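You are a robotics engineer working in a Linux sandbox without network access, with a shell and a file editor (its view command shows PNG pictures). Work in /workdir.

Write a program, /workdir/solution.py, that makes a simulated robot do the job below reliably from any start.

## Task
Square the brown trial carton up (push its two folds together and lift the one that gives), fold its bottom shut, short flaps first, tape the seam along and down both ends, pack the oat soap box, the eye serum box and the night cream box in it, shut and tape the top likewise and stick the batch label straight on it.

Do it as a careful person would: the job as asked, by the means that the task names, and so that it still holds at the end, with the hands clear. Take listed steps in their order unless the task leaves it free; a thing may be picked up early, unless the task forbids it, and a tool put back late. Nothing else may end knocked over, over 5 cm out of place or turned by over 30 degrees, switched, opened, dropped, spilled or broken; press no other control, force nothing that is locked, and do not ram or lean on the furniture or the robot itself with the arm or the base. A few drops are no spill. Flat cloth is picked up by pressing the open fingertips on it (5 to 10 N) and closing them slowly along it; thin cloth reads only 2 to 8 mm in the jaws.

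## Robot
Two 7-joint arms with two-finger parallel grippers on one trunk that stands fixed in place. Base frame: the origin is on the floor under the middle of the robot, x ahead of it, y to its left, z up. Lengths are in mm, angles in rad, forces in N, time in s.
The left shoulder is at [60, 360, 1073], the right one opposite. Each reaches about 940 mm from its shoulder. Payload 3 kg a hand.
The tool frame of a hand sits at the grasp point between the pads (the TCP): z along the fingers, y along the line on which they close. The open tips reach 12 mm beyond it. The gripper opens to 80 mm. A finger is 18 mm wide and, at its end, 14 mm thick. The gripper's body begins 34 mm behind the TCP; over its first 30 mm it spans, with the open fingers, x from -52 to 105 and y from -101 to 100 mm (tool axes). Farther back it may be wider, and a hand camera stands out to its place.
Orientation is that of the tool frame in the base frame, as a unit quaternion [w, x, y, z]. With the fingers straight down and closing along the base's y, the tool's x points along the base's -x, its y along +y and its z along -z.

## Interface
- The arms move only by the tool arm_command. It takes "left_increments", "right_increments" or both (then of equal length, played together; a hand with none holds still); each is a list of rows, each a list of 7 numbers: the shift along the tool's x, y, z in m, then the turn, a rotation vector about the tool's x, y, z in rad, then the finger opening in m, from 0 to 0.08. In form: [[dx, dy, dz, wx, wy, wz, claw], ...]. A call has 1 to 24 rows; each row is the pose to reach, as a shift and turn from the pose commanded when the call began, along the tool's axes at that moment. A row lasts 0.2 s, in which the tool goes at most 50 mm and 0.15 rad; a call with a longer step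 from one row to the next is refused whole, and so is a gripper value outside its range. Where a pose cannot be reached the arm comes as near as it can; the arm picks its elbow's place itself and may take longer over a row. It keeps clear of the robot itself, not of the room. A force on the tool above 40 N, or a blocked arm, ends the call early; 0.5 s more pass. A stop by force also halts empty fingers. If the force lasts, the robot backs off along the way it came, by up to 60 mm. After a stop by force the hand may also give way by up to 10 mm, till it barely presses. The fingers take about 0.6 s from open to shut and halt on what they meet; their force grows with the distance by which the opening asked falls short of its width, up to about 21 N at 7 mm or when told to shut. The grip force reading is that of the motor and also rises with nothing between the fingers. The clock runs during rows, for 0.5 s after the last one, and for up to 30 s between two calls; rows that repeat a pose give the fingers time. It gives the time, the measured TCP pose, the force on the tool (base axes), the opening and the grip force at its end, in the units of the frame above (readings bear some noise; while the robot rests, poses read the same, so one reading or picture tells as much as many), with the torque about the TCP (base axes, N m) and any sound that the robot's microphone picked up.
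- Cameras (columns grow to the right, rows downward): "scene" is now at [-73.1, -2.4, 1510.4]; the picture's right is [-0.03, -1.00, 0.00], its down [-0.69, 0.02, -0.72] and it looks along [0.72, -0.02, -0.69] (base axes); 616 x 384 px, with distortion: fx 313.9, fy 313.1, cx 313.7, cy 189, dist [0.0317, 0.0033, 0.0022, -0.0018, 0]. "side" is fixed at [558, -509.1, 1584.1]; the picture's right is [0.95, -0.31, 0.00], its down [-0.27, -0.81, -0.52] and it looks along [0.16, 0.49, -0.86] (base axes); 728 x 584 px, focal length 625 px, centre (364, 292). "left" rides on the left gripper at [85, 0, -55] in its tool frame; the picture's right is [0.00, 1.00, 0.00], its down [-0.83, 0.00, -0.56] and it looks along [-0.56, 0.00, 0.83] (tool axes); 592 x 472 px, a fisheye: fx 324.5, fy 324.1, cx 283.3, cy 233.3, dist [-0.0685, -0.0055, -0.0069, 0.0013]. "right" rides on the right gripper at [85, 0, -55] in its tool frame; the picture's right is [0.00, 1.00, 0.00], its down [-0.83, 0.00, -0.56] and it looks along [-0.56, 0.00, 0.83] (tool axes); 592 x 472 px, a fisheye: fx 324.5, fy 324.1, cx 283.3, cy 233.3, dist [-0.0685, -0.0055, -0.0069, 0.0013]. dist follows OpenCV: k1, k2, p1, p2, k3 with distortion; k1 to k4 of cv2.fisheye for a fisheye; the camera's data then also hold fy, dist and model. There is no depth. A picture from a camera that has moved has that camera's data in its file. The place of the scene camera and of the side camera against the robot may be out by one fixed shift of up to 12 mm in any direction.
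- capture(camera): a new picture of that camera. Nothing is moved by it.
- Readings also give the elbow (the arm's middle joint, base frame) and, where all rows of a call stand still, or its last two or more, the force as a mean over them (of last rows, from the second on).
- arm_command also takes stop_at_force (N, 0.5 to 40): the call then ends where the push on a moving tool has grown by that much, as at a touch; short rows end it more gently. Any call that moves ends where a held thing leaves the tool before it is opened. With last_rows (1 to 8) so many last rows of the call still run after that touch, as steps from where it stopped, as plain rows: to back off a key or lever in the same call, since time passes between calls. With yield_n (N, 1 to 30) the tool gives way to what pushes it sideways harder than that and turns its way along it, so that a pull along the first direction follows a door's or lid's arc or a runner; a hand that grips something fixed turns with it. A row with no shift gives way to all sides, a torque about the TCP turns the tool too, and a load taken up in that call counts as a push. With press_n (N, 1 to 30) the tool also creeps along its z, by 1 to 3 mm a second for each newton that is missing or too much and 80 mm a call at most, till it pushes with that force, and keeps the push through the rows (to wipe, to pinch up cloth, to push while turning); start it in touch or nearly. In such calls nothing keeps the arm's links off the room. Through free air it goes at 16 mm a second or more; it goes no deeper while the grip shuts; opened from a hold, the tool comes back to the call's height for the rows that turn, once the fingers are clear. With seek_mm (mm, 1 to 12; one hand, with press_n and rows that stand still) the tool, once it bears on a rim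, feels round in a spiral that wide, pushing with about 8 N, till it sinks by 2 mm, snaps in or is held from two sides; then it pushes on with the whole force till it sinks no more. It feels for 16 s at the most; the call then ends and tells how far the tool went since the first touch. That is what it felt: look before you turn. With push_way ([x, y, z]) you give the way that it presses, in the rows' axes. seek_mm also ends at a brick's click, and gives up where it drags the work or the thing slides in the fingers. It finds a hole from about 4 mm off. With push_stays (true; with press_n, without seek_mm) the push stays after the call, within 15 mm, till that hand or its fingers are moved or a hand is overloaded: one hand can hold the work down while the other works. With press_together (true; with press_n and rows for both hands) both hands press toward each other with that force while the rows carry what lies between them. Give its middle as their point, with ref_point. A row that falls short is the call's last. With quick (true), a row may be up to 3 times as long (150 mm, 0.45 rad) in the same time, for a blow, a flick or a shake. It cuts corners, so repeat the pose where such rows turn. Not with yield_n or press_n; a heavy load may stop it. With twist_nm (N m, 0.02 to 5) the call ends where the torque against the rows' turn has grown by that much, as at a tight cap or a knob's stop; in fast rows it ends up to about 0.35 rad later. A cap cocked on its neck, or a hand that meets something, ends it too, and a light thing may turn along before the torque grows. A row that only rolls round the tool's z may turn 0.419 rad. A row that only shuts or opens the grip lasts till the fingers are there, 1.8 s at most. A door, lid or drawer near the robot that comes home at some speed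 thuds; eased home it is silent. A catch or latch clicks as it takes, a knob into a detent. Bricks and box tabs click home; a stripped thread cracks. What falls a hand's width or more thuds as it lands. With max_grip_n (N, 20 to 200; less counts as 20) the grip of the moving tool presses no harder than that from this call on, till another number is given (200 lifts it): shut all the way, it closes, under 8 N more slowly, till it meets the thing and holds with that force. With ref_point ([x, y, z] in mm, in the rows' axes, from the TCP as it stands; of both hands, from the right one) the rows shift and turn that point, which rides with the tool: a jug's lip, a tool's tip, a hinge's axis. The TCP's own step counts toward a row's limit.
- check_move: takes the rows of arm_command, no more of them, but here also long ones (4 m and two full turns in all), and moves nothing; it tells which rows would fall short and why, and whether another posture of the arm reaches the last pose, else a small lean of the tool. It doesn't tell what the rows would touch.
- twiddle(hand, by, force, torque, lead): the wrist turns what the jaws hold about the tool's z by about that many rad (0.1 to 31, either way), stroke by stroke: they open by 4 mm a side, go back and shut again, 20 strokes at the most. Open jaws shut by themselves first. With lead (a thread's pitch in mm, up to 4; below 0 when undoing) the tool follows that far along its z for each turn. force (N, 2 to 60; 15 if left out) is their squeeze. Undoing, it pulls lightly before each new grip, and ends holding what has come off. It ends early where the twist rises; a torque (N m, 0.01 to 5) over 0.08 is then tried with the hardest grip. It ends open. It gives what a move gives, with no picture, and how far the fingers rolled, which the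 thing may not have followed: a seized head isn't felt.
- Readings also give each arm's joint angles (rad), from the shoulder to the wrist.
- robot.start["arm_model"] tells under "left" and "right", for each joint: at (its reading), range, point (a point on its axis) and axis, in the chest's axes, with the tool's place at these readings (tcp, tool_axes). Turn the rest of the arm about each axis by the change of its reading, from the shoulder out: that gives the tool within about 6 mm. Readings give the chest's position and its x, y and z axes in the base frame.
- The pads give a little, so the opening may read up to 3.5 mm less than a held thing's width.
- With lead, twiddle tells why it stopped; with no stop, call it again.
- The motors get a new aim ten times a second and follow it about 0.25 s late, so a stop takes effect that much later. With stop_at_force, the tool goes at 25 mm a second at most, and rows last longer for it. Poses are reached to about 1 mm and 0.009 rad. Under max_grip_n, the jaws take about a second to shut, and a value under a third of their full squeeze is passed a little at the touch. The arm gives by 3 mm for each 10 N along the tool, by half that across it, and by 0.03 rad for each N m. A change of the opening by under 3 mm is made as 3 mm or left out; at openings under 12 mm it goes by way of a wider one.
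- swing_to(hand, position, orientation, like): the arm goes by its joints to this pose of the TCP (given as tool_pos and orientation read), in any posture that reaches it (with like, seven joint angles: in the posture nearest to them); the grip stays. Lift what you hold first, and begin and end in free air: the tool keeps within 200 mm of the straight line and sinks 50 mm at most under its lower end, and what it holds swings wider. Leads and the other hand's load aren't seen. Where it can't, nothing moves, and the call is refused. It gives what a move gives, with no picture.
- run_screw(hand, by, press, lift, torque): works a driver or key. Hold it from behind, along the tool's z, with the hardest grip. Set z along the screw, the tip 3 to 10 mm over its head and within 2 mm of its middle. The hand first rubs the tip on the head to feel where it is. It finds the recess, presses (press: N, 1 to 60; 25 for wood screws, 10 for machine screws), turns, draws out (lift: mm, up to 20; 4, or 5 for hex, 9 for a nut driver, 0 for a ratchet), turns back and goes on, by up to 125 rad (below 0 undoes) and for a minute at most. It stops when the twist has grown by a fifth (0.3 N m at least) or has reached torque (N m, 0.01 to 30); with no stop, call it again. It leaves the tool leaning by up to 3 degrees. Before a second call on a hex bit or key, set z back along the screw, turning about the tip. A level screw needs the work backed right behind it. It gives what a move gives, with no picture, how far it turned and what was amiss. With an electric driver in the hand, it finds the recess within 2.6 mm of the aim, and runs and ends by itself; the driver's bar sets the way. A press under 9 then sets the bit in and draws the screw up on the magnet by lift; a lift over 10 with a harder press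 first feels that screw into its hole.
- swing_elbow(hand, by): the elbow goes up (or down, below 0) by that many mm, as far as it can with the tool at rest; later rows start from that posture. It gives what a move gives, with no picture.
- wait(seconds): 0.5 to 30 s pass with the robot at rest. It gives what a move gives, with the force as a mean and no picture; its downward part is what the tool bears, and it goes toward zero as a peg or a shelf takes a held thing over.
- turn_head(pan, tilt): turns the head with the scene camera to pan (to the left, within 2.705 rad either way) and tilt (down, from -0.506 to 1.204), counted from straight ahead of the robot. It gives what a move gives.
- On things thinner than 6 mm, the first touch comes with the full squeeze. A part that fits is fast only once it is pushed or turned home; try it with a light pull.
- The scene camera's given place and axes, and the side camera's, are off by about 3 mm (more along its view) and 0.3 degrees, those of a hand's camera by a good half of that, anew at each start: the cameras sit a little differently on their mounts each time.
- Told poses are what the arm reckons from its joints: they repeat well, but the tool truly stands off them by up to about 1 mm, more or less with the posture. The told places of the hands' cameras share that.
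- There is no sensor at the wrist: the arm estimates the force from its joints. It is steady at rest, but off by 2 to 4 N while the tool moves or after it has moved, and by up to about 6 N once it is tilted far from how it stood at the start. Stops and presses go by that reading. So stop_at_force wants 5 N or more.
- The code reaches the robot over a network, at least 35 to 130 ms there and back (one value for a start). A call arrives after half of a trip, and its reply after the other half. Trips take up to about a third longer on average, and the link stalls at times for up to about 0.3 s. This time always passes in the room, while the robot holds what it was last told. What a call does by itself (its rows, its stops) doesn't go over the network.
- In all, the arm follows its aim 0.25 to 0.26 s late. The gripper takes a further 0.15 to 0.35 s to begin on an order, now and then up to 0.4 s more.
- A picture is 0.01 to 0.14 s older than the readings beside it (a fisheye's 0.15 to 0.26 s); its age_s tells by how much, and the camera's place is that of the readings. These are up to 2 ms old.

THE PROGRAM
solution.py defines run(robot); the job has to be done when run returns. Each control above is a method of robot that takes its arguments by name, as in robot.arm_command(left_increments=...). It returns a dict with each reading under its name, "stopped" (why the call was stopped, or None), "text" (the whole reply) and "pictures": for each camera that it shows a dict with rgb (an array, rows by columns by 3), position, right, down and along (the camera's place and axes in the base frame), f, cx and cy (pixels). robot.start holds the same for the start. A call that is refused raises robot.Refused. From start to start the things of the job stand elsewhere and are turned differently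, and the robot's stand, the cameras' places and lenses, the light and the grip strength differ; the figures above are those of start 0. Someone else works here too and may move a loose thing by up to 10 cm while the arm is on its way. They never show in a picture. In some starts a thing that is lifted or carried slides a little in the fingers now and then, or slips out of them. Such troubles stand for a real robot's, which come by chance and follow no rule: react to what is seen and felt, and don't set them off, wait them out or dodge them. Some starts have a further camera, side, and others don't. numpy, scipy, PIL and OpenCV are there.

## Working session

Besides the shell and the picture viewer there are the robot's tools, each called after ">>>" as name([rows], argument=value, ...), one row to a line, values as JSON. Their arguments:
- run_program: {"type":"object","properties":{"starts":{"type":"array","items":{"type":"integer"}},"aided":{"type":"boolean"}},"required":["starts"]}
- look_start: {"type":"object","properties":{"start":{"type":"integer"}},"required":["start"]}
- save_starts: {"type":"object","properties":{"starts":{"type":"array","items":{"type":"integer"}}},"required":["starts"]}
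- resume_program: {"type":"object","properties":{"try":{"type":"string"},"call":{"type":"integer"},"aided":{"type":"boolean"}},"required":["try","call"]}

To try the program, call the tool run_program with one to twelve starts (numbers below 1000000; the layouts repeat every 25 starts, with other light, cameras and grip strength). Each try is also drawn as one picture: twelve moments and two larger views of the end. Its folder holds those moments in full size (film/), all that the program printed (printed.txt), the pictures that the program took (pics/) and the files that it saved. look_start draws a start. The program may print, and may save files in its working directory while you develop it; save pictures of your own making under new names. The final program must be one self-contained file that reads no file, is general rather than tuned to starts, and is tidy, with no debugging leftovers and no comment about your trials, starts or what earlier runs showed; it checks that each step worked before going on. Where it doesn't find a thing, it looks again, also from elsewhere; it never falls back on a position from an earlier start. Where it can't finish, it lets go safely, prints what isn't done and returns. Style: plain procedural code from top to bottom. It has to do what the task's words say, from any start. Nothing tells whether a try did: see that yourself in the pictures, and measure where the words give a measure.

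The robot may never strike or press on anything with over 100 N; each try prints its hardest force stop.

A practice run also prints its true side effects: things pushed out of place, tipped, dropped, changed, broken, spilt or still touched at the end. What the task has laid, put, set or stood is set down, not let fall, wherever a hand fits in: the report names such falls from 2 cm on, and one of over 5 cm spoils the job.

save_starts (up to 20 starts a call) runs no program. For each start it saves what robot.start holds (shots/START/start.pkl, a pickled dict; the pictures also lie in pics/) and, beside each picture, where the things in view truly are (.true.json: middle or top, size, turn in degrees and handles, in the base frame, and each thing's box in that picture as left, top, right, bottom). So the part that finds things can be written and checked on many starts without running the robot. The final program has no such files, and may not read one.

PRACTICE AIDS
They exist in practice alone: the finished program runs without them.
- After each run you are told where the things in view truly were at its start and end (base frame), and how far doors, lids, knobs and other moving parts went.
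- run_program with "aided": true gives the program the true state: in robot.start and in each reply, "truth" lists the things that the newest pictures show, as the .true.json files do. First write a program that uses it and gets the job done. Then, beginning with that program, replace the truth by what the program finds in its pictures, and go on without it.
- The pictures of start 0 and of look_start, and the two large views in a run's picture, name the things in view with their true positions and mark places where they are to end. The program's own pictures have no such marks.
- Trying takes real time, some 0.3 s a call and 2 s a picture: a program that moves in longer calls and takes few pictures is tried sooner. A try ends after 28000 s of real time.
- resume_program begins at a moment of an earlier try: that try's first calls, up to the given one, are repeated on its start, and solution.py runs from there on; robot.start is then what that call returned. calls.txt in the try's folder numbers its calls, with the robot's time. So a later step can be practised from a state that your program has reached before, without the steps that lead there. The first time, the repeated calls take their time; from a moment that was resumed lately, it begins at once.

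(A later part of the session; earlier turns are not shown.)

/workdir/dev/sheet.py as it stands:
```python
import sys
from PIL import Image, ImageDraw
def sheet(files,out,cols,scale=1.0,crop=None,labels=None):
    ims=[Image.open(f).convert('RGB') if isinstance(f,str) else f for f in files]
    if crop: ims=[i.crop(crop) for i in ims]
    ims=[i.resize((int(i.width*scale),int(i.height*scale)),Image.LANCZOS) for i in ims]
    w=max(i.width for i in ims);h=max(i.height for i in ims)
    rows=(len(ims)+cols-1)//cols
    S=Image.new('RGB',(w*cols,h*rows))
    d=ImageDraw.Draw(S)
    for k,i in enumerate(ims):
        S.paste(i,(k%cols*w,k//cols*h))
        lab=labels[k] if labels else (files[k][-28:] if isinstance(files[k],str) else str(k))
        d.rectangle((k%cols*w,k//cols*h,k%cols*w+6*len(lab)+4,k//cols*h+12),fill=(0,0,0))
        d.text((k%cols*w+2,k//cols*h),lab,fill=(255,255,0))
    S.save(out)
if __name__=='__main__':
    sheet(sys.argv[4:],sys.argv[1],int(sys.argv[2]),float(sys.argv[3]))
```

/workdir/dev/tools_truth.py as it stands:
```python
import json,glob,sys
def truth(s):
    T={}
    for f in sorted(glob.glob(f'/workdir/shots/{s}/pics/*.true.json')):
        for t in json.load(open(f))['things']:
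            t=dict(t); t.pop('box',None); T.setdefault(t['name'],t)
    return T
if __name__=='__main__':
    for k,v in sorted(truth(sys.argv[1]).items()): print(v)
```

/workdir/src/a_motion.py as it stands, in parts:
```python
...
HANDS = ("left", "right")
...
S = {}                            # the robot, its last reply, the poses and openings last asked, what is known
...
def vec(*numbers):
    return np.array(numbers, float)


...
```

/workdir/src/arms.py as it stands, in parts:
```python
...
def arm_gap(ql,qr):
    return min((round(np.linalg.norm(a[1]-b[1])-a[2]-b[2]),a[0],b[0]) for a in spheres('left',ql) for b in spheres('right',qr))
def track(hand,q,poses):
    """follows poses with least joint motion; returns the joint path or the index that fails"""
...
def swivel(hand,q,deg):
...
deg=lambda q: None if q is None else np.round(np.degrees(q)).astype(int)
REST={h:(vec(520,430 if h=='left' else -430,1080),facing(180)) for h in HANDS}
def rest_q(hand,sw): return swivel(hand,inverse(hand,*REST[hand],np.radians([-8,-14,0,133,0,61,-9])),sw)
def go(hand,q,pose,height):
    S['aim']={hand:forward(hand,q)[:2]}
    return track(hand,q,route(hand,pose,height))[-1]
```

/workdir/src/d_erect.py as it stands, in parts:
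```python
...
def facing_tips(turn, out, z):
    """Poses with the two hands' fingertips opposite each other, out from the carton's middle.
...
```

```bash
cd /workdir/src; cat d_erect.py z_run.py overlay.py mk.py; cat /tmp/code.py; cat trace.txt
```

```text
# ---------------------------------------------------------------- squaring the carton

def find_flat(near=None):
    """Looks for the flat carton with the left hand: where it is expected, where the head sees it, elsewhere."""
    for near in [near, "head", *[vec(700, y, TABLE) for y in (250, 50)]]:
        if isinstance(near, str):
            rest("left")
            near = (locate_flat(snapshot("scene")) or [None])[0]
        flat = None if near is None else locate_flat(look_down("left", near + vec(-40, 60, 0), 1060))
        if flat:
            print("    flat", flat); said()  #DEV
            return flat
    raise RuntimeError("the flat carton was not found")


def fetch_carton():
    """Drags the flat carton to where both hands reach its folds."""
    goal = vec(max(700, S["front"] + 134), max(S["edge"] + 338, -120), TABLE)
    middle, yaw = find_flat()
    for _ in range(5):
        if abs(middle[0] - goal[0]) < 8 and abs(middle[1] - goal[1]) < 14 and abs(yaw - 90) < 4:
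            S["flat"] = middle, yaw
            return
        spot = middle + 83 * heading(yaw)
        travel("left", (level(spot, TABLE + 110), facing(yaw + 90, 8)), 900, claw=80)
        if feel("left", level(spot, TABLE + 17)) and measured("left")[0][2] < TABLE + 35:
            follow({"left": [S["aim"]["left"]] * 4}, press_n=8)
            end = level(goal + 83 * Y + 0.04 * (goal - middle), S["aim"]["left"][0][2]), facing(180, 8)
            move("left", *end, step=max(6, np.linalg.norm(goal - middle) / 22), press_n=8)
            middle = goal
        shift("left", 60 * UP, step=20)
        middle, yaw = find_flat(middle)
    raise RuntimeError("the flat carton could not be drawn into place")


def squeeze(by, newtons, step):
    """Moves the right hand while it pushes to the left."""
    p, r = S["aim"]["right"]
    follow({"right": [(p + by, r)] * (1 if np.any(by) else 8)}, step=step, press_n=newtons,
           push_way=[float(v) for v in r.T @ Y])


def on_right_wall(corner, angle):
    """The pose in which the right fingertips bear the right wall at an angle; corner is the foot of the left wall."""
    r = facing(-90, max(0.0, angle - 90) / 2)
    tip = vec(0, -WIDTH * cos(angle), WIDTH * sin(angle)) - 14 * (UP if angle < 90 else vec(0, -cos(angle), sin(angle)))
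    return corner - LENGTH * Y + tip - r @ vec(-9, 0, TIP), r


def on_left_fold(corner, angle):
    """The pose in which the left fingertips back the left fold and the hand leans clear of the rising wall."""
    tilt = np.clip(angle - 38, 0, 25)
    r, high = facing(90, tilt), 18 * sin(tilt) + 1.5
    return corner + vec(0, -high * cos(angle) / sin(angle), high) - r @ vec(-9, 0, TIP), r


def pop_open():
    """Pushes the two folds together and lifts the right one, which gives."""
    middle, yaw = S["flat"]
    outside = [(level(middle + side * (FLAT / 2 + 24) * Y, TABLE + 40), facing(side * 90)) for side in (1, -1)]
    travel_both([(p + 60 * UP, r) for p, r in outside], 900, claw=44)
    both([outside], step=15)
    for hand, (p, _) in zip(HANDS, outside):
        need(feel(hand, level(p, TABLE + 5), 5) and measured(hand)[0][2] < TABLE + 17, "no room beside the carton")
    show("table")  #DEV
    (left, r), (right, s) = S["aim"]["left"], S["aim"]["right"]
    both([((left + vec(0, -21, 0.5), r), (right + vec(0, 15, 2.5), s))], step=4)
    show("in")  #DEV
    for newtons in (14, 28):
        squeeze(0 * UP, newtons, 2)
    show("pressed"); peek()  #DEV
    need(abs(measured("left")[0][1] - measured("right")[0][1] - FLAT - 18) < 12, "the folds are not between the hands")
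    for by, newtons, step in (((0, 0, 26), 28, 2), ((0, 4, 26), 28, 2), ((0, 8, 21), 12, 3), ((0, 8, 21), 12, 3)):
        squeeze(vec(*by), newtons, step)
        show("lift"); peek()  #DEV
    need(measured("left")[0][1] - measured("right")[0][1] < FLAT - 4, "the carton did not open")
    corner = vec(middle[0], measured("left")[0][1] - 11, TABLE)
    both([(on_left_fold(corner, angle), on_right_wall(corner, angle)) for angle in range(44, 67, 4)], step=8)
    pause(4)
    show("held"); peek()  #DEV
    follow({"right": [on_right_wall(corner, angle) for angle in range(60, 15, -5)]}, step=12)
    show("let"); peek()  #DEV
    shift("right", -15 * Y)
    shift("left", vec(0, 25, 10), step=10)
    S["tube"] = corner, 90.0, 25.0
    print("    corner", corner); peek()  #DEV


def bend_square():
    """Holds the carton by its lowest flap and bends the walls past upright, so that they spring back square."""
    corner, yaw, angle = S["tube"]
    edge = corner - X * (WALL / 2 + FLAP) - Y * 110
    r = facing(180, 56)
    hold = by_tip(edge + vec(14, 0, 22), r)[0]
    travel("left", (hold + vec(-50, 0, 30), r), 920, claw=0)
    follow({"left": [(hold - 25 * X, r), (hold, r)]}, step=10)
    need(feel("left", hold - 22 * UP), "the lowest flap was not met")
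    shift("left", -9 * UP, step=3)
    show("flap", "left"); peek()  #DEV
    follow({"right": [on_right_wall(corner, a) for a in np.arange(angle - 5, 126, 5)]}, step=8)
    show("125"); peek()  #DEV
    idle = force("right")
    for most in range(128, 146, 2):
        follow({"right": [on_right_wall(corner, most)]}, step=4)
        show(f"{most}", "right")  #DEV
        if np.linalg.norm(force("right") - idle) > 7:
            break
    peek()  #DEV
    pause(10)
    follow({"right": [on_right_wall(corner, a) for a in np.arange(most, 74, -5)]}, step=15)
    peek("let")  #DEV
    follow({"left": [(hold, r), (hold + vec(-50, 0, 10), r)]}, step=10)
    shift("right", vec(0, -30, 80))
    peek("free")  #DEV


# ---------------------------------------------------------------- turning and placing the carton

def clasping(pinch, yaw, roll, half):
    """The poses in which the open fingertips of the two hands are on the end walls."""
    axis = heading(yaw)
    down = turned(axis, roll) @ -UP
    slant = 14 * min(1.0, 1.42 * cos(roll))
    return [by_tip(pinch + side * axis * (half + 9 * sin(slant)),
                   axes(down * sin(slant) - side * axis * cos(slant), -down)) for side in (1, -1)]


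def span():
    """Half the distance between the fingertips of the two hands."""
    left, right = [p + TIP * r[:, 2] for p, r in map(measured, HANDS)]
    return np.linalg.norm(left - right) / 2


def tumble(middle, yaw, offset, roll, goal):
    """Takes the carton by its end walls and gives it a quarter turn, its top going away from the robot.

    middle and goal are the middle of its walls before and after; the hands take it at an offset from there.
    """
    pinch, end = middle + turned(UP, yaw - 90) @ offset, goal + turned(Y, 90) @ offset
    travel_both(clasping(pinch + 50 * UP, yaw, roll, 150), 1060, claw=50)
    both([clasping(pinch, yaw, roll, 135)], step=15)
    both([clasping(pinch, yaw, roll, 109.5)], step=5)
    half = span() - 9 * abs(S["aim"]["left"][1][:, 2] @ turned(heading(yaw), roll) @ UP)
    show(f"clasp {half:.1f}")  #DEV
    need(111 < half < 116, "the carton is not between the hands")
    half -= 3.6
    both([clasping(pinch + 20 * UP, yaw, roll, half)], step=8)
    both([clasping(pinch + (end - pinch) * t + UP * (20 + 55 * sin(180 * t)), yaw + (90 - yaw) * t, roll + 90 * t, half)
          for t in np.linspace(0.1, 1, 10)], step=12, turn=0.08)
    show("turned"); peek()  #DEV
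    both([clasping(end, 90, roll + 90, half)], step=5)
    show("down")  #DEV
    both([clasping(end, 90, roll + 90, 135)], step=8)
    both([clasping(end + 60 * UP, 90, roll + 90, 150), clasping(level(end, 1060), 90, 0, 200)])


def slide_by_flap(goal, yaw, top):
    """Takes the carton by its upright near flap and slides it to a place and azimuth."""
    def on_flap(middle, way, z):
        return level(middle + heading(way + 90) * WIDTH / 2, z), facing(way + 180)
    middle, way = S["carton"]
    travel("right", on_flap(middle, way, top + 30), top + 80, claw=44)
    need(not feel("right", on_flap(middle, way, top - 7)[0]), "the flap was not where it seemed")
    move("right", claw=0)
    show("flap", "right")  #DEV
    need(gap("right") > 0.7, "the flap was missed")
    follow({"right": [on_flap(middle + (goal - middle) * t, way + (yaw - way) * t, top - 6.5)
                      for t in np.linspace(0.1, 1, 10)]}, step=10, turn=0.06)
    move("right", claw=44)
    shift("right", 50 * UP, step=20)
    S["carton"] = goal, yaw


# ---------------------------------------------------------------- the flaps

def facing_tips(turn, out, z):
    """Poses with the two hands' fingertips opposite each other, out from the carton's middle.

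    With turn 0 they are on the line of the seam, with turn 90 across it. The wrists lean apart where the hands
    are close, and together where the far one would be out of reach.
    """
    middle, yaw = S["carton"]
    tilt = np.interp(out, (46, 58, 87, 132), (12, 10, 0, -12))
    return [by_tip(level(middle + heading(way) * out, z), facing(way, tilt)) for way in (yaw + turn, yaw + turn + 180)]


def spread_long_flaps(hinge):
    rest("right")
    travel_both(facing_tips(90, 100, hinge + 110), hinge + 140, claw=0)
    both([facing_tips(90, 58, hinge + 100), facing_tips(90, 58, hinge + 55)], step=15)
    both([facing_tips(90, 66 + 55 * sin(bend), hinge + 2 + 55 * cos(bend)) for bend in range(0, 81, 10)], step=10)
    pause(2)
    both([facing_tips(90, 110, hinge + 110)])
    peek("spread")  #DEV


def fold_short_flaps(hinge):
    """Bends the short flaps far into the carton, so that they spring back level."""
    low = hinge - 4
    both([facing_tips(45, 130, hinge + 110), facing_tips(0, 132, hinge + 100)])
    both([facing_tips(0, 130, low + 50)], step=15)
    both([facing_tips(0, 121 - 50 * sin(bend), low + 2 + 50 * cos(bend)) for bend in range(0, 91, 10)], step=10)
    both([facing_tips(0, out, low - deep) for out, deep in ((64, 15), (68, 32), (87, 32))], step=8)
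    pause(3)
    show("deep"); peek()  #DEV
    both([facing_tips(0, 64, low - 25), facing_tips(0, 64, low + 40), facing_tips(0, 70, hinge + 100)], step=15)
    peek("shorts")  #DEV


def fold_long_flaps(hinge):
    both([facing_tips(45, 130, hinge + 100), facing_tips(90, 150, hinge + 90)])
    both([facing_tips(90, 152, hinge + 32)], step=15)
    both([facing_tips(90, 100, hinge + 45), facing_tips(90, 58, hinge + 42)], step=10)
    both([facing_tips(90, 48, hinge + 25), facing_tips(90, 46, hinge + 1)], step=8)
    pause(3)
    show("long"); peek()  #DEV
    both([facing_tips(90, 50, hinge + 70), facing_tips(90, 100, hinge + 130)])
    peek("longs")  #DEV


# ---------------------------------------------------------------- the job

def begin(robot):
    S.update(robot=robot, last=robot.start, chest=vec(*robot.start["chest position"]), sounds=[], boxes={}, clear=940.0)
    S["aim"] = {hand: measured(hand) for hand in HANDS}
    S["claw"] = {hand: gap(hand) for hand in HANDS}


def run(robot):
    begin(robot)


# ================= DEV OVERLAY =================
import pickle, base64, copy, zlib, traceback, time as _time, sys as _sys
np.set_printoptions(precision=1, suppress=True, linewidth=200)
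D = {"n": 0, "marks": [], "T": {}, "depth": 0}
class Proxy:
    def __init__(self, robot): self._r = robot; self.start = robot.start; self.Refused = robot.Refused
    def __getattr__(self, name):
        f = getattr(self._r, name)
        def call(**k):
            r = f(**k)
            D["n"] += 1
            if name == "capture":
                T = r.get("truth") or []
                if isinstance(T, dict): T = T["things"]
                D["new"] = {t["name"].replace("brown trial carton", "").strip() or "C": t for t in T}
                D["T"].update(D["new"])
                D.setdefault("truths", []).append((D["n"], k["camera"], D["new"]))
            else:
                open("joints.txt", "a").write(f"{D['n']} {name} " + " | ".join(f"{np.array(r[h + '_tool_pos'])} {np.round(np.degrees(r[h + '_joint angles'])).astype(int)} {np.round(r[h + '_elbow']).astype(int)}" for h in HANDS) + "\n")
                for l in r["text"].split("\n"):
                    if l.startswith("heard") and "rip" not in l: print("   **", D["n"], l[:100])
                if r.get("stopped") and "changed by as much" not in r["stopped"]: print("   !!", D["n"], r["stopped"][:150])
                if "out of reach" in r["text"]: print("   !!", D["n"], [l[:200] for l in r["text"].split("\n") if "out of reach" in l])
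            return r
        return call
def mark(name):
    D["marks"].append((name, D["n"], zlib.compress(pickle.dumps({k: v for k, v in S.items() if k not in ("robot", "last")}))))
def traced(name):
    f = globals()[name]
    def g(*a, **k):
        mark(name); print("  " * D["depth"] + f"> {name} @{D['n']} t={S['last']['time_s']:.0f}")
        D["depth"] += 1
        try: return f(*a, **k)
        finally: D["depth"] -= 1
    globals()[name] = g
def show(tag="", hands=HANDS):
    for h in ([hands] if isinstance(hands, str) else hands):
        p, R = measured(h)
        print(f"    [{tag}] @{D['n']} {h[0]} {p} e{p - S['aim'][h][0]} F{force(h)} g{gap(h)}")
def peek(tag="", *cams):
    if not PEEK: return
    for cam in cams or (("side",) if D.get("side") else ("scene",)):
        if cam != "side" or D.get("side"): S["robot"].capture(camera=cam)
    said(tag)
def said(tag=""):
    d = D.get("new", {})
    short = lambda n: "".join(w[0] for w in n.split()[:2])
    text = " ".join(f"{short(n)}={t['now']:.0f}" for n, t in sorted(d.items()) if "now" in t)
    for a, b in (("left wall", "right wall"),):
        if a in d and b in d:
            p, q = np.array(d[a]["centre"]), np.array(d[b]["centre"]); text += f" | mid {(p + q) / 2} az {azimuth(p - q):.1f}"
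    text += "".join(f" | {n} {t.get('centre', t.get('top'))} y{t['yaw']:.0f} t{t.get('tilt')}" for n, t in d.items() if n in ("C", "inside"))
    if d: print(f"    T {tag} @{D['n']}", text)
def true(name):
    t = D.get("new", {}).get(name)
    return t and (t.get("centre"), t.get("yaw"), t.get("tilt"))
for _n in TRACE: 
    if _n in globals(): traced(_n)
_run = run
def run(robot):
    t0 = _time.time()
    out = _sys.stdout; _sys.stdout = open("log.txt", "w", buffering=1)
    robot = Proxy(robot)
    D["side"] = "side" in robot.start.get("pictures", {})
    try:
        if SAVED:
            D["n"], D["side"], blob = pickle.loads(base64.b64decode(SAVED))
            S.update(pickle.loads(zlib.decompress(blob))); S.update(robot=robot, last=robot.start)
            if "left_tool_pos" not in S["last"]: pause(0.5)
        elif CODE: begin(robot)
        if CODE: exec(CODE, globals())
        else: _run(robot)
    except Exception:
        print("DEV EXC", D["n"], "".join(traceback.format_exc().splitlines(True)[-7:]))
    finally:
        mark("end")
        pickle.dump((D["side"], D["marks"], D.get("truths")), open("state.pkl", "wb"))
        print(f"END @{D['n']} t={S['last'].get('time_s')} real={_time.time() - t0:.0f}")
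        _sys.stdout.close(); _sys.stdout = out
        print("".join(l[:200] for l in open("log.txt").readlines()[-2:]))
#!/usr/bin/env python3
"""mk.py final | mk.py dev [CODE] [RUN MARK[#k]] ; env PEEK=0 turns dev pictures off"""
import sys, glob, pickle, base64, re, os, py_compile
parts = sorted(glob.glob('/workdir/src/[a-z]_*.py'))
text = "".join(open(p).read() for p in parts)
if sys.argv[1] == 'final':
    text = "".join(l for l in text.splitlines(True) if not l.rstrip().endswith('#DEV'))
else:
    code = sys.argv[2] if len(sys.argv) > 2 else ""
    saved = None
    if len(sys.argv) > 3:
        folder = glob.glob(f'/workdir/runs/{sys.argv[3]}*')[0]
        side, marks, _ = pickle.load(open(glob.glob(folder + '/**/state.pkl', recursive=True)[0], 'rb'))
        name, _, k = sys.argv[4].partition('#')
        m = [m for m in marks if m[0] == name][int(k or 0)]
        saved = base64.b64encode(pickle.dumps((m[1], side, m[2]))).decode()
        print("resume", os.path.basename(folder), "call", m[1])
    trace = open('/workdir/src/trace.txt').read().split()
    text += f"\nSAVED = {saved!r}\nCODE = {code!r}\nTRACE = {trace!r}\nPEEK = {os.environ.get('PEEK', '1') == '1'}\n" + open('/workdir/src/overlay.py').read()
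open('/workdir/solution.py', 'w').write(text)
py_compile.compile('/workdir/solution.py', doraise=True)
rest("left"); spread_long_flaps(907.5); fold_short_flaps(907.5); fold_long_flaps(907.5)
rest("right"); rest("left"); snapshot("scene"); said()
look_from("left", vec(700, S["edge"]+1010, 1100), 180, -10); said(); print(true("blue tape gun"))
look_down("left", vec(720, S["edge"]+1030, 0), 960); said(); print(true("blue tape gun"))
look_down("left", vec(680, S["edge"]+880, 0), 960); print(true("batch label"))
mark("done")
survey park_boxes fetch_carton pop_open bend_square tumble slide_by_flap spread_long_flaps fold_short_flaps fold_long_flaps
```

```bash
cd /workdir/src; cat arms.py off.py; ls /workdir /workdir/dev /workdir/runs | head -150
```

```text
exec(open('/workdir/src/off.py').read())
exec(open('/workdir/dev/kin.py').read())
S['model']=pickle.load(open('/workdir/shots/0/start.pkl','rb'))['arm_model']
def spheres(hand,q):
    p,r,pts,ways=forward(hand,q)
    W=pts[5]; f=unit(W-pts[3]); inward=ways[5]*(-1 if hand=='left' else 1); z=r[:,2]; F=p-207*z
    return [('plate',W+85*inward,50),('fore',W-120*f+75*inward,42),('fore2',W-250*f,60),('W',W,55),('F',F,55),('top',F-45*z,48),('fl',F+75*z,46),('elbow',pts[3],75)]
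def arm_gap(ql,qr):
    return min((round(np.linalg.norm(a[1]-b[1])-a[2]-b[2]),a[0],b[0]) for a in spheres('left',ql) for b in spheres('right',qr))
def track(hand,q,poses):
    """follows poses with least joint motion; returns the joint path or the index that fails"""
    out=[]; at=forward(hand,q)[:2]
    for k,goal in enumerate(poses):
        n=int(max(1,np.linalg.norm(goal[0]-at[0])/25,Rotation.from_matrix(at[1].T@goal[1]).magnitude()/0.1))
        for i in range(n):
            q2=inverse(hand,*blend(at,goal,(i+1)/n),q)
            if q2 is None: return out+[None]
            q=q2
        at=goal; out.append(q)
    return out
def swivel(hand,q,deg):
    p,r,pts,ways=forward(hand,q)
    def ang(q):
        pts=forward(hand,q)[2]; ax=unit(pts[5]-pts[0]); e=pts[3]-pts[0]; e-=ax*(e@ax); up=unit(UP-ax*ax[2]); out=np.cross(up,ax)*(1 if hand=='left' else -1)
        return np.degrees(np.arctan2(e@out,e@up))
    if deg is None: return ang(q)
    q=np.array(q,float)
    for _ in range(400):
        if abs(ang(q)-deg)<0.7: break
        h,_,pts,ways=forward(hand,q); J=np.vstack([np.cross(ways,h-pts).T/300,ways.T]); n=np.linalg.svd(J)[2][-1]*0.02
        c=[inverse(hand,p,r,q+s*n) for s in (1,-1)]; c=[x for x in c if x is not None]
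        if not c: break
        q=min(c,key=lambda x:abs(ang(x)-deg))
    return q
deg=lambda q: None if q is None else np.round(np.degrees(q)).astype(int)
REST={h:(vec(520,430 if h=='left' else -430,1080),facing(180)) for h in HANDS}
def rest_q(hand,sw): return swivel(hand,inverse(hand,*REST[hand],np.radians([-8,-14,0,133,0,61,-9])),sw)
def go(hand,q,pose,height):
    S['aim']={hand:forward(hand,q)[:2]}
    return track(hand,q,route(hand,pose,height))[-1]
import json,glob,pickle,sys,time
for f in sorted(glob.glob('/workdir/src/[a-z]_*.py')): exec(''.join(l for l in open(f) if not l.rstrip().endswith('#DEV')))
sys.path.insert(0,'/workdir/dev')
from PIL import Image, ImageDraw
from sheet import sheet
from tools_truth import truth
np.set_printoptions(precision=1, suppress=True, linewidth=200)
S['chest']=vec(0,0,1073)
def load(path):
    path=path.replace('.png','')
    p=json.load(open(path+'.json'))
    for k in ('position','right','down','along','dist'):
        if k in p: p[k]=np.array(p[k],float)
    p['rgb']=np.array(Image.open(path+'.png').convert('RGB'))
    return with_grey(p)
def pics(run,cam=''):
    return [x for x in sorted(glob.glob(f'/workdir/runs/{run}*/pics/*{cam}.png'),key=lambda x:int(x.split('/')[-1].split('_')[0])) if '/000_' not in x]
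def drawn(picture,view,masks=(),k=1):
    rgb=colours_at(picture,view['points'])[0].copy(); rgb[~view['seen']]//=2
    rgb=cv2.resize(rgb,None,fx=k,fy=k)
    for m,c in zip(masks,((0,255,0),(255,0,255),(0,255,255))):
        cv2.drawContours(rgb,cv2.findContours((cv2.resize(m.astype(np.float32),None,fx=k,fy=k)>0.5).astype(np.uint8),cv2.RETR_LIST,cv2.CHAIN_APPROX_NONE)[0],-1,c,1)
    return Image.fromarray(rgb)
def tile(ims,cols,out='/tmp/a.png'):
    w,h=max(i.width for i in ims),max(i.height for i in ims)
    im=Image.new('RGB',(w*cols,h*((len(ims)+cols-1)//cols)))
    for i,a in enumerate(ims): im.paste(a,(w*(i%cols),h*(i//cols)))
    im.save(out)
/workdir:
__pycache__
dev
pics
runs
shots
solution.py
src
start0

/workdir/dev:
base.py
cam.py
devlib.py
e1.py
e10.py
e11.py
e12.py
e2.py
e3.py
e4.py
e5.py
e6.py
e7.py
e8.py
e9.py
kin.py
mk.sh
offline.py
sheet.py
tools_truth.py

/workdir/runs:
003_start0
004_start0
005_start0
006_start2
007_start2
008_start2
009_start2
010_start0
011_start0
012_start2
013_start2
014_start2
015_start2
016_start0
017_start0
018_start0
019_start0
020_start2
021_start2
022_start2
023_start2
024_start2
025_start2
026_start2
027_start2
028_start2
029_start2
030_start2
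031_start2
032_start2
033_start2
034_start2
035_start2
036_start2
037_start2
038_start2
039_start0
040_start0
041_start20
042_start20
043_start20
044_start20
045_start20
```

```bash
cd /workdir; cat dev/kin.py; sed 's/| inside.*//' runs/045*/log.txt; cat runs/045*/joints.txt | cut -c1-220
```

```text
def forward(hand, q):
    """Tool pose, joint points and joint axes of an arm at the joint angles q."""
    model = S["model"][hand]
    r, t = np.eye(3), S["chest"].copy()
    points, ways = [], []
    for at, point, way, angle in zip(model["at"], model["point"], model["axis"], q):
        points.append(r @ point + t)
        ways.append(r @ unit(way))
        k = ways[-1]
        cross = np.array([[0, -k[2], k[1]], [k[2], 0, -k[0]], [-k[1], k[0], 0]])
        turn = np.eye(3) + np.sin(angle - at) * cross + (1 - np.cos(angle - at)) * cross @ cross
        r, t = turn @ r, turn @ (t - points[-1]) + points[-1]
    return r @ model["tcp"] + t, r @ np.array(model["tool_axes"]).T, np.array(points), np.array(ways)


def inverse(hand, p, r, q, rounds=60):
    """Joint angles near q that reach the pose clear of the joints' limits, or None."""
    low, high = np.array(S["model"][hand]["range"]).T + vec(0.08, -0.08)[:, None]
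    low[3] = 0.62
    q = np.array(q, float)
    for k in range(rounds):
        here, turned, points, ways = forward(hand, q)
        miss = np.r_[(p - here) / 300, Rotation.from_matrix(r @ turned.T).as_rotvec()]
        if np.abs(miss).max() < 2e-3:
            return q
        jac = np.vstack([np.cross(ways, here - points).T / 300, ways.T])
        change = jac.T @ np.linalg.solve(jac @ jac.T + 1e-3 * np.eye(6), miss)
        stuck = ((q <= low) & (change < 0)) | ((q >= high) & (change > 0))
        if stuck.any():
            jac[:, stuck] = 0
            change = jac.T @ np.linalg.solve(jac @ jac.T + 1e-3 * np.eye(6), miss)
        q = np.clip(q + change / max(1.0, np.abs(change).max() / 0.3), low, high)
    return None


def joints(hand):
    return np.array(S["last"][hand + "_joint angles"], float)
> spread_long_flaps @146 t=281
   !! 150 ['left hand out of reach, approached as far as the arm can: row 21 (row 21: the arm would meet the other arm; short by 6.0 mm and 0.017 rad)']
DEV EXC 150     ~~~~~~^^^^^^^^^^^^^^^^^^^^^^^^^^^^^^^^^^^^^^^^^^^^^^^^^^^^^^^^^^^^^^^^^^^^^^^^^^^^^^^^^
  File "solution.py", line 201, in follow
    need(why is None, f"a move was stopped ({why})")
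    ~~~~^^^^^^^^^^^^^^^^^^^^^^^^^^^^^^^^^^^^^^^^^^^^
  File "solution.py", line 146, in need
    raise RuntimeError(trouble)
RuntimeError: a move was stopped (out of reach)

END @150 t=295.4 real=19
145 arm_command [ 520.   429.7 1080.7] [  99   36 -117  131   34   71  -35] [ 107  193 1350] | [ 644.9  -20.6 1218.3] [  32   10    0   89  -13   63 -143] [ 175 -286 1369]
146 swing_to [ 520.   429.8 1079.5] [ -8 -14   0 133   0  61  -9] [  61  360 1400] | [ 644.8  -20.6 1218.3] [  32   10    0   89  -13   63 -143] [ 175 -286 1369]
147 arm_command [ 520.   430.  1079.4] [ -8 -14   0 133   0  61  -9] [  61  361 1400] | [ 542.3 -357.1 1104.2] [ 14 -15 -13 131  -4  60 -28] [  59 -379 1399]
148 arm_command [ 520.   429.8 1079.5] [ -8 -14   0 133   0  61  -9] [  61  361 1400] | [ 519.8 -430.8 1079.5] [  7 -15 -15 133  -4  61  -6] [  58 -381 1399]
149 swing_to [ 520.   430.  1079.4] [ -8 -14   0 133   0  61  -9] [  61  361 1400] | [ 520.  -430.  1079.7] [ -7 -14  -2 133   0  61  -8] [  61 -363 1400]
150 arm_command [ 633.9   56.3 1047.7] [ 13  22  18  93  -8  70 -11] [ 239  293 1338] | [ 776.9  -89.9 1047.4] [  13   46   15   55  -14   80 -109] [ 330 -276 1237]
```

```bash
cd /workdir; wc -l dev/*.py; cat dev/e8.py dev/e9.py | head -220
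```

```text
  151 dev/base.py
   59 dev/cam.py
  109 dev/devlib.py
   25 dev/e1.py
    8 dev/e10.py
   12 dev/e11.py
   10 dev/e12.py
   16 dev/e2.py
   14 dev/e3.py
   16 dev/e4.py
   22 dev/e5.py
   22 dev/e6.py
   24 dev/e7.py
   24 dev/e8.py
   11 dev/e9.py
   39 dev/kin.py
   27 dev/offline.py
   18 dev/sheet.py
    9 dev/tools_truth.py
  616 total
def run(robot):
    begin(robot)
    S["claw"].update(right=70, left=0)
    C = vec(722.5, -9, 0); s = rotz(46) @ vec(1, 0, 0); m = np.cross(UP, s); H = 907.5
    at = lambda a, b, z: C + s * a + m * b + UP * z
    loc = lambda p: vec((p - C) @ s, (p - C) @ m, p[2])
    S["aim"]["left"] = gun_at(at(20, 0, H + 60), s, 45)
    E, T = 112.5, 908.5
    def go(a, z, g, tag="", **o):
        why = follow({"left": [gun_at(at(a, 0, z), s, g)]}, step=o.pop("step", 6), **o); f = force("left")
        print(tag, g, loc(roller()), "F", vec(f @ s, f @ m, f[2]), "gap", gap("left"), "R", force("right"), why)
    go(20, T + 30, 45); go(20, T + 9, 45); go(E, T + 9, 50)
    for t, g in ((30, 55), (60, 60), (90, 65)):
        go(E + 9 * np.sin(np.radians(t)), T + 9 * np.cos(np.radians(t)), g, t)
    for d in (15, 30, 50):
        go(E + 9, T - d, 65, d)
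    capture("side"); ang()
    for g in (55, 50, 45, 40, 35, 30):
        go(E + 11, T - 50, g, "cut")
    go(E + 25, T - 50, 30, "off"); go(E + 45, T - 40, 30, "off")
    shift("left", m * 60 + UP * 60, step=15); shift("left", m * 100 + UP * 60, step=15)
    gun_down()
    move("left", [800, 330, 1000], down(-90))
    peek("left", at(260, 100, 1020), at(112, 0, 880), -UP)
def run(robot):
    begin(robot)
    S["claw"].update(right=70, left=0)
    C = vec(722.5, -9, 0); s = rotz(46) @ vec(1, 0, 0); m = np.cross(UP, s); H = 907.5
    at = lambda a, b, z: C + s * a + m * b + UP * z
    shift("left", m * 60 + UP * 60, step=15); show(); capture("side"); capture("scene")
    shift("left", m * 100 + UP * 60, step=15); show(); capture("side"); capture("scene")
    gun_down(); show()
    shift("right", [0, 0, 60], step=15); capture("side"); ang()
    move("left", [800, 330, 1000], down(-90) ); pause(); capture("left")
    peek("left", at(260, 100, 1020), at(112, 0, 880), -UP)
```

```bash
cd /workdir/src; cat > /tmp/t1.py <<'E'
exec(open('/workdir/src/arms.py').read())
print([np.round(np.degrees(S['model'][h]['range'])).astype(int).tolist() for h in HANDS])
S['carton']=(vec(704,-22,0),45)
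for hinge in (907.5,834):
  low=hinge-4
  seq=[facing_tips(90, 100, hinge + 110),facing_tips(90, 58, hinge + 100), facing_tips(90, 58, hinge + 55),facing_tips(90, 121, hinge + 12),facing_tips(90, 110, hinge + 110),
     facing_tips(45, 130, hinge + 110), facing_tips(0, 132, hinge + 100),facing_tips(0, 130, low + 50),facing_tips(0, 64, low - 15),facing_tips(0, 87, low - 32),facing_tips(0, 70, hinge + 100),
     facing_tips(45, 130, hinge + 100), facing_tips(90, 150, hinge + 90),facing_tips(90, 152, hinge + 32),facing_tips(90, 58, hinge + 42),facing_tips(90, 46, hinge + 1)]
  for sl in (0,20,35,50):
    for sr in (0,20,35,50):
        paths=[]
        for k,(h,sw) in enumerate(zip(HANDS,(sl,sr))):
            q=rest_q(h,sw)
            q=go(h,q,seq[0][k],hinge+140)
            paths.append([None] if q is None else track(h,q,[s[k] for s in seq]))
        gaps=[arm_gap(a,b)[0] if a is not None and b is not None else None for a,b in zip(*paths)]
        print(hinge,sl,sr,gaps,[p[-1] is None for p in paths], [round(swivel(h,p[0],None)) for h,p in zip(HANDS,paths) if p[0] is not None])
E
time python3 /tmp/t1.py
```

```text
[[[-164, 164], [-99, 99], [-164, 164], [6, 174], [-164, 164], [-33, 179], [-209, 119]], [[-164, 164], [-99, 99], [-164, 164], [6, 174], [-164, 164], [-33, 179], [-209, 119]]]
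907.5 0 0 [-17, -3, -3, -10, -17, 15, -2, 1, 6, -3, 1, 17, 15, 21, -3, -9] [False, False] [8, 12]
907.5 0 20 [-43, -23, -24, -41, -42, -15, -2, 1, 5, -3, 1, -13, -6, -2, -24, -32] [False, False] [8, -24]
907.5 0 35 [None] [False, True] [8]
907.5 0 50 [None] [False, True] [8]
907.5 20 0 [-17, -3, -3, -10, -17, -15, -26, -25, -21, -34, -21, -13, 15, 21, -3, -9] [False, False] [-17, 12]
907.5 20 20 [-43, -23, -24, -46, -42, -47, -26, -34, -30, -41, -28, -46, -6, -6, -24, -32] [False, False] [-17, -24]
907.5 20 35 [None] [False, True] [-17]
907.5 20 50 [None] [False, True] [-17]
907.5 35 0 [-17, -3, -3, -10, -17, 50, None] [True, False] [36, 12]
907.5 35 20 [-43, -23, -24, -41, -42, 20, None] [True, False] [36, -24]
907.5 35 35 [None] [True, True] [36]
907.5 35 50 [None] [True, True] [36]
907.5 50 0 [-17, -3, -3, -10, -17, 50, None] [True, False] [45, 12]
907.5 50 20 [-43, -23, -24, -41, -42, 20, None] [True, False] [45, -24]
907.5 50 35 [None] [True, True] [45]
907.5 50 50 [None] [True, True] [45]
834 0 0 [-14, -3, -3, -7, -14, 23, 3, 6, 6, -1, 3, 26, 19, 25, -3, -9] [False, False] [8, 12]
834 0 20 [-43, -24, -25, -40, -42, -11, 3, 5, 0, -7, 3, -9, -5, -1, -25, -32] [False, False] [8, -22]
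834 0 35 [None] [False, True] [8]
834 0 50 [None] [False, True] [8]
834 20 0 [-14, -3, -3, -7, -14, -11, -24, -23, -21, -33, -22, -8, 19, 25, -3, -9] [False, False] [-17, 12]
834 20 20 [-43, -24, -25, -46, -44, -47, -34, -38, -27, -36, -30, -45, -9, -9, -25, -32] [False, False] [-17, -22]
834 20 35 [None] [False, True] [-17]
834 20 50 [None] [False, True] [-17]
834 35 0 [-15, -3, -3, -7, -14, 58, None] [True, False] [40, 12]
834 35 20 [-43, -24, -25, -40, -42, 24, None] [True, False] [40, -22]
834 35 35 [None] [True, True] [40]
834 35 50 [None] [True, True] [40]
834 50 0 [-15, -3, -3, -7, -14, 58, None] [True, False] [47, 12]
834 50 20 [-43, -24, -25, -40, -42, 24, None] [True, False] [47, -22]
834 50 35 [None] [True, True] [47]
834 50 50 [None] [True, True] [47]
real	0m8.145s
user	0m8.141s
sys	0m0.100s
```

```bash
cd /workdir/src; cat > /tmp/t1.py <<'E'
exec(open('/workdir/src/arms.py').read())
S['carton']=(vec(704,-22,0),45)
for h in HANDS:
    q=rest_q(h,0); print(deg(q), deg(go(h,q,facing_tips(90,100,907.5+140)[HANDS.index(h)],1047)))
for hinge in (907.5,):
  low=hinge-4
  seq=[facing_tips(90, 100, hinge + 110),facing_tips(90, 58, hinge + 100), facing_tips(90, 58, hinge + 55),facing_tips(90, 121, hinge + 12),facing_tips(90, 110, hinge + 110),
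     facing_tips(45, 130, hinge + 110), facing_tips(0, 132, hinge + 100),facing_tips(0, 130, low + 50),facing_tips(0, 64, low - 15),facing_tips(0, 87, low - 32),facing_tips(0, 70, hinge + 100),
     facing_tips(45, 130, hinge + 100), facing_tips(90, 150, hinge + 90),facing_tips(90, 152, hinge + 32),facing_tips(90, 58, hinge + 42),facing_tips(90, 46, hinge + 1)]
  P={}
  for k,h in enumerate(HANDS):
    for sw in (0,20,35,50,65):
        q=go(h,rest_q(h,0),seq[0][k],hinge+140); q=swivel(h,q,sw)
        P[h,sw]=track(h,q,[s[k] for s in seq])
        print(h,sw,deg(q),[None if q is None else round(swivel(h,q,None)) for q in P[h,sw]])
        a=np.array([deg(q) for q in P[h,sw] if q is not None]); print('    ',a.min(0),a.max(0))
  for sl in (0,20,35,50,65):
    for sr in (0,20,35,50,65):
        gaps=[arm_gap(a,b)[0] if a is not None and b is not None else None for a,b in zip(P['left',sl],P['right',sr])]
        print(hinge,sl,sr,gaps)
E
time python3 /tmp/t1.py
```

```text
[ -8 -14   0 133   0  61  -9] [ 13  22  19  91  -8  72 -11]
[ -8 -14   0 133   0  61  -9] [  12   45   17   56  -15   80 -109]
left 0 [ 28  22   1  94  -2  68 -15] [1, 1, 1, 0, 0, 2, 7, 7, 14, 11, 13, 2, 1, 1, 2, 2]
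     [  15   20    0   49  -19   36 -108] [ 28  56  17 103   2  83 -14]
left 20 [ -6  28  43  93 -21  70  -4] [20, 20, 21, 21, 19, 25, 35, 35, 43, 39, 42, 26, 18, 19, 22, 23]
     [ -9  26  38  47 -47  41 -99] [  4  65  50 102 -20  87   2]
left 35 [-20  38  62  92 -35  75   4] [35, 36, 36, 35, 34, 41, 49, 49, 58, 54, 57, 41, 33, 34, 37, 38]
     [-23  36  56  46 -61  48 -95] [  0  72  64 101 -33  91  11]
left 50 [-25  49  75  91 -48  82  10] [50, 51, 51, 49, 49, 53, 60, 60, 69, 65, 68, 54, 48, 48, 52, 52]
     [-29  48  67  45 -71  56 -94] [ -3  77  76  99 -45  95  17]
left 65 [-27  60  86  89 -59  90  15] [65, 67, 66, 64, 64, 66, 70, 70, 79, 75, 78, 66, 63, 63, 67, 67]
     [-31  59  76  45 -80  66 -93] [ -3  82  86  98 -56  99  20]
right 0 [  21   43    0   60   -3   75 -113] [0, 4, 4, -2, -1, -5, -5, -5, -5, -6, -4, -5, -3, -3, 4, 5]
     [  17   19  -14   59   -9   38 -116] [ 38  49   7 107  12  81 -21]
right 20 [   6   46   27   60  -23   77 -105] [20, 24, 24, 17, 18, 9, 6, 6, 8, 8, 7, 10, 17, 17, 25, 25]
     [   1   20   16   58  -31   37 -106] [ 11  53  32 107  -6  81 -13]
right 35 [  -3   51   45   59  -38   81 -100] [35, 40, 40, 32, 34, 22, 15, 16, 19, 19, 16, 22, 33, 32, 40, 41]
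     [ -11   24   34   58  -46   40 -101] [ -2  59  50 106 -17  84  -3]
right 50 [ -9  58  61  58 -51  86 -96] [49, 55, 55, 47, 48, 36, 28, 30, 33, 32, 30, 37, 47, 47, 55, 56]
     [-26  32  51  57 -60  46 -97] [ -8  67  65 105 -30  88   6]
right 65 [-12  66  75  57 -65  92 -93] [65, 71, 71, 62, 64, 55, 49, 50, 53, 52, 52, 55, 62, 61, 71, 71]
     [-35  48  68  55 -73  58 -95] [-12  76  80 103 -46  94  15]
907.5 0 0 [-26, -11, -12, -21, -26, -4, -10, -7, -4, -13, -6, -2, 7, 12, -12, -19]
907.5 0 20 [-11, 3, 3, -3, -11, 12, -10, -7, -4, -13, -7, 14, 20, 27, 4, -2]
907.5 0 35 [0, 14, 15, 8, 0, 25, -10, -7, -4, -13, -7, 27, 29, 37, 16, 11]
907.5 0 50 [8, 23, 25, 17, 7, 37, -10, -7, -4, -13, -7, 40, 35, 43, 25, 21]
907.5 0 65 [14, 30, 32, 22, 13, 49, -10, -7, -4, -13, -7, 51, 39, 47, 33, 29]
907.5 20 0 [-26, -11, -12, -21, -26, 20, 6, 12, 18, 10, 11, 22, 7, 12, -12, -19]
907.5 20 20 [-11, 3, 3, -3, -11, 35, 6, 11, 18, 10, 11, 38, 21, 27, 4, -2]
907.5 20 35 [0, 14, 15, 8, 0, 48, 6, 11, 18, 10, 11, 51, 29, 37, 16, 11]
907.5 20 50 [8, 23, 25, 17, 7, 59, 6, 11, 18, 10, 11, 59, 35, 43, 25, 21]
907.5 20 65 [14, 30, 32, 22, 13, 58, 6, 11, 18, 10, 11, 59, 39, 47, 33, 29]
907.5 35 0 [-26, -11, -12, -21, -26, 31, 11, 17, 26, 17, 18, 33, 7, 12, -12, -19]
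907.5 35 20 [-11, 3, 3, -3, -11, 47, 11, 17, 26, 17, 17, 49, 20, 27, 4, -2]
907.5 35 35 [0, 14, 15, 8, 0, 59, 11, 17, 26, 17, 17, 59, 29, 37, 16, 11]
907.5 35 50 [8, 23, 25, 17, 7, 59, 11, 17, 26, 17, 17, 59, 35, 43, 25, 21]
907.5 35 65 [14, 30, 32, 22, 13, 58, 11, 17, 26, 17, 17, 59, 39, 47, 33, 29]
907.5 50 0 [-26, -11, -12, -21, -26, 39, 14, 20, 30, 21, 21, 40, 7, 12, -12, -19]
907.5 50 20 [-11, 3, 3, -3, -11, 54, 14, 20, 30, 21, 21, 57, 20, 27, 4, -2]
907.5 50 35 [0, 14, 15, 8, 0, 59, 14, 20, 30, 21, 21, 59, 29, 37, 16, 11]
907.5 50 50 [8, 23, 25, 17, 7, 59, 14, 20, 30, 21, 21, 59, 35, 43, 25, 21]
907.5 50 65 [14, 30, 32, 22, 13, 58, 14, 20, 30, 21, 21, 59, 39, 47, 33, 29]
907.5 65 0 [-26, -11, -12, -21, -26, 44, 16, 22, 33, 24, 24, 45, 7, 12, -12, -19]
907.5 65 20 [-11, 3, 3, -3, -11, 59, 16, 22, 33, 24, 24, 59, 20, 27, 4, -2]
907.5 65 35 [0, 14, 15, 8, 0, 59, 16, 22, 33, 24, 24, 59, 29, 37, 16, 11]
907.5 65 50 [8, 23, 25, 17, 7, 59, 16, 22, 33, 24, 24, 59, 35, 43, 25, 21]
907.5 65 65 [14, 30, 32, 22, 13, 58, 16, 22, 33, 24, 24, 59, 39, 47, 33, 29]
real	0m2.157s
user	0m2.299s
sys	0m0.056s
```

```bash
cd /workdir/src; cat > /tmp/t2.py <<'E'
exec(open('/workdir/src/arms.py').read())
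S['carton']=(vec(704,-22,0),45)
hinge=907.5
first=facing_tips(90, 100, hinge + 110)
for k,h in enumerate(HANDS):
    for sw in (35,50):
        q=go(h,rest_q(h,0),first[k],hinge+140); q=swivel(h,q,sw)
        r=go(h,q,REST[h],1050); b=go(h,r,first[k],hinge+140)
        print(h,sw,deg(q),'rest',deg(r),np.round(r,2).tolist(),round(swivel(h,r,None)),'back',deg(b),round(swivel(h,b,None)))
E
time python3 /tmp/t2.py
```

```text
left 35 [-20  38  62  92 -35  75   4] rest [-120   33  119  132  -30   69   15] [-2.09, 0.57, 2.08, 2.3, -0.53, 1.2, 0.27] 33 back [-19  37  61  92 -34  75   3] 33
left 50 [-25  49  75  91 -48  82  10] rest [-108   48  113  130  -44   78   26] [-1.89, 0.83, 1.97, 2.27, -0.77, 1.36, 0.45] 51 back [-25  47  73  91 -45  80   9] 46
right 35 [  -3   51   45   59  -38   81 -100] rest [-48 -18  37 133  12  62 -18] [-0.84, -0.32, 0.64, 2.32, 0.22, 1.09, -0.32] -12 back [ -4  52  48  59 -39  82 -99] 37
right 50 [ -9  58  61  58 -51  86 -96] rest [-126   28  123  132  -25   66   11] [-2.2, 0.49, 2.15, 2.31, -0.44, 1.16, 0.2] 27 back [ -8  57  59  58 -49  85 -96] 47
real	0m0.817s
user	0m0.973s
sys	0m0.038s
```

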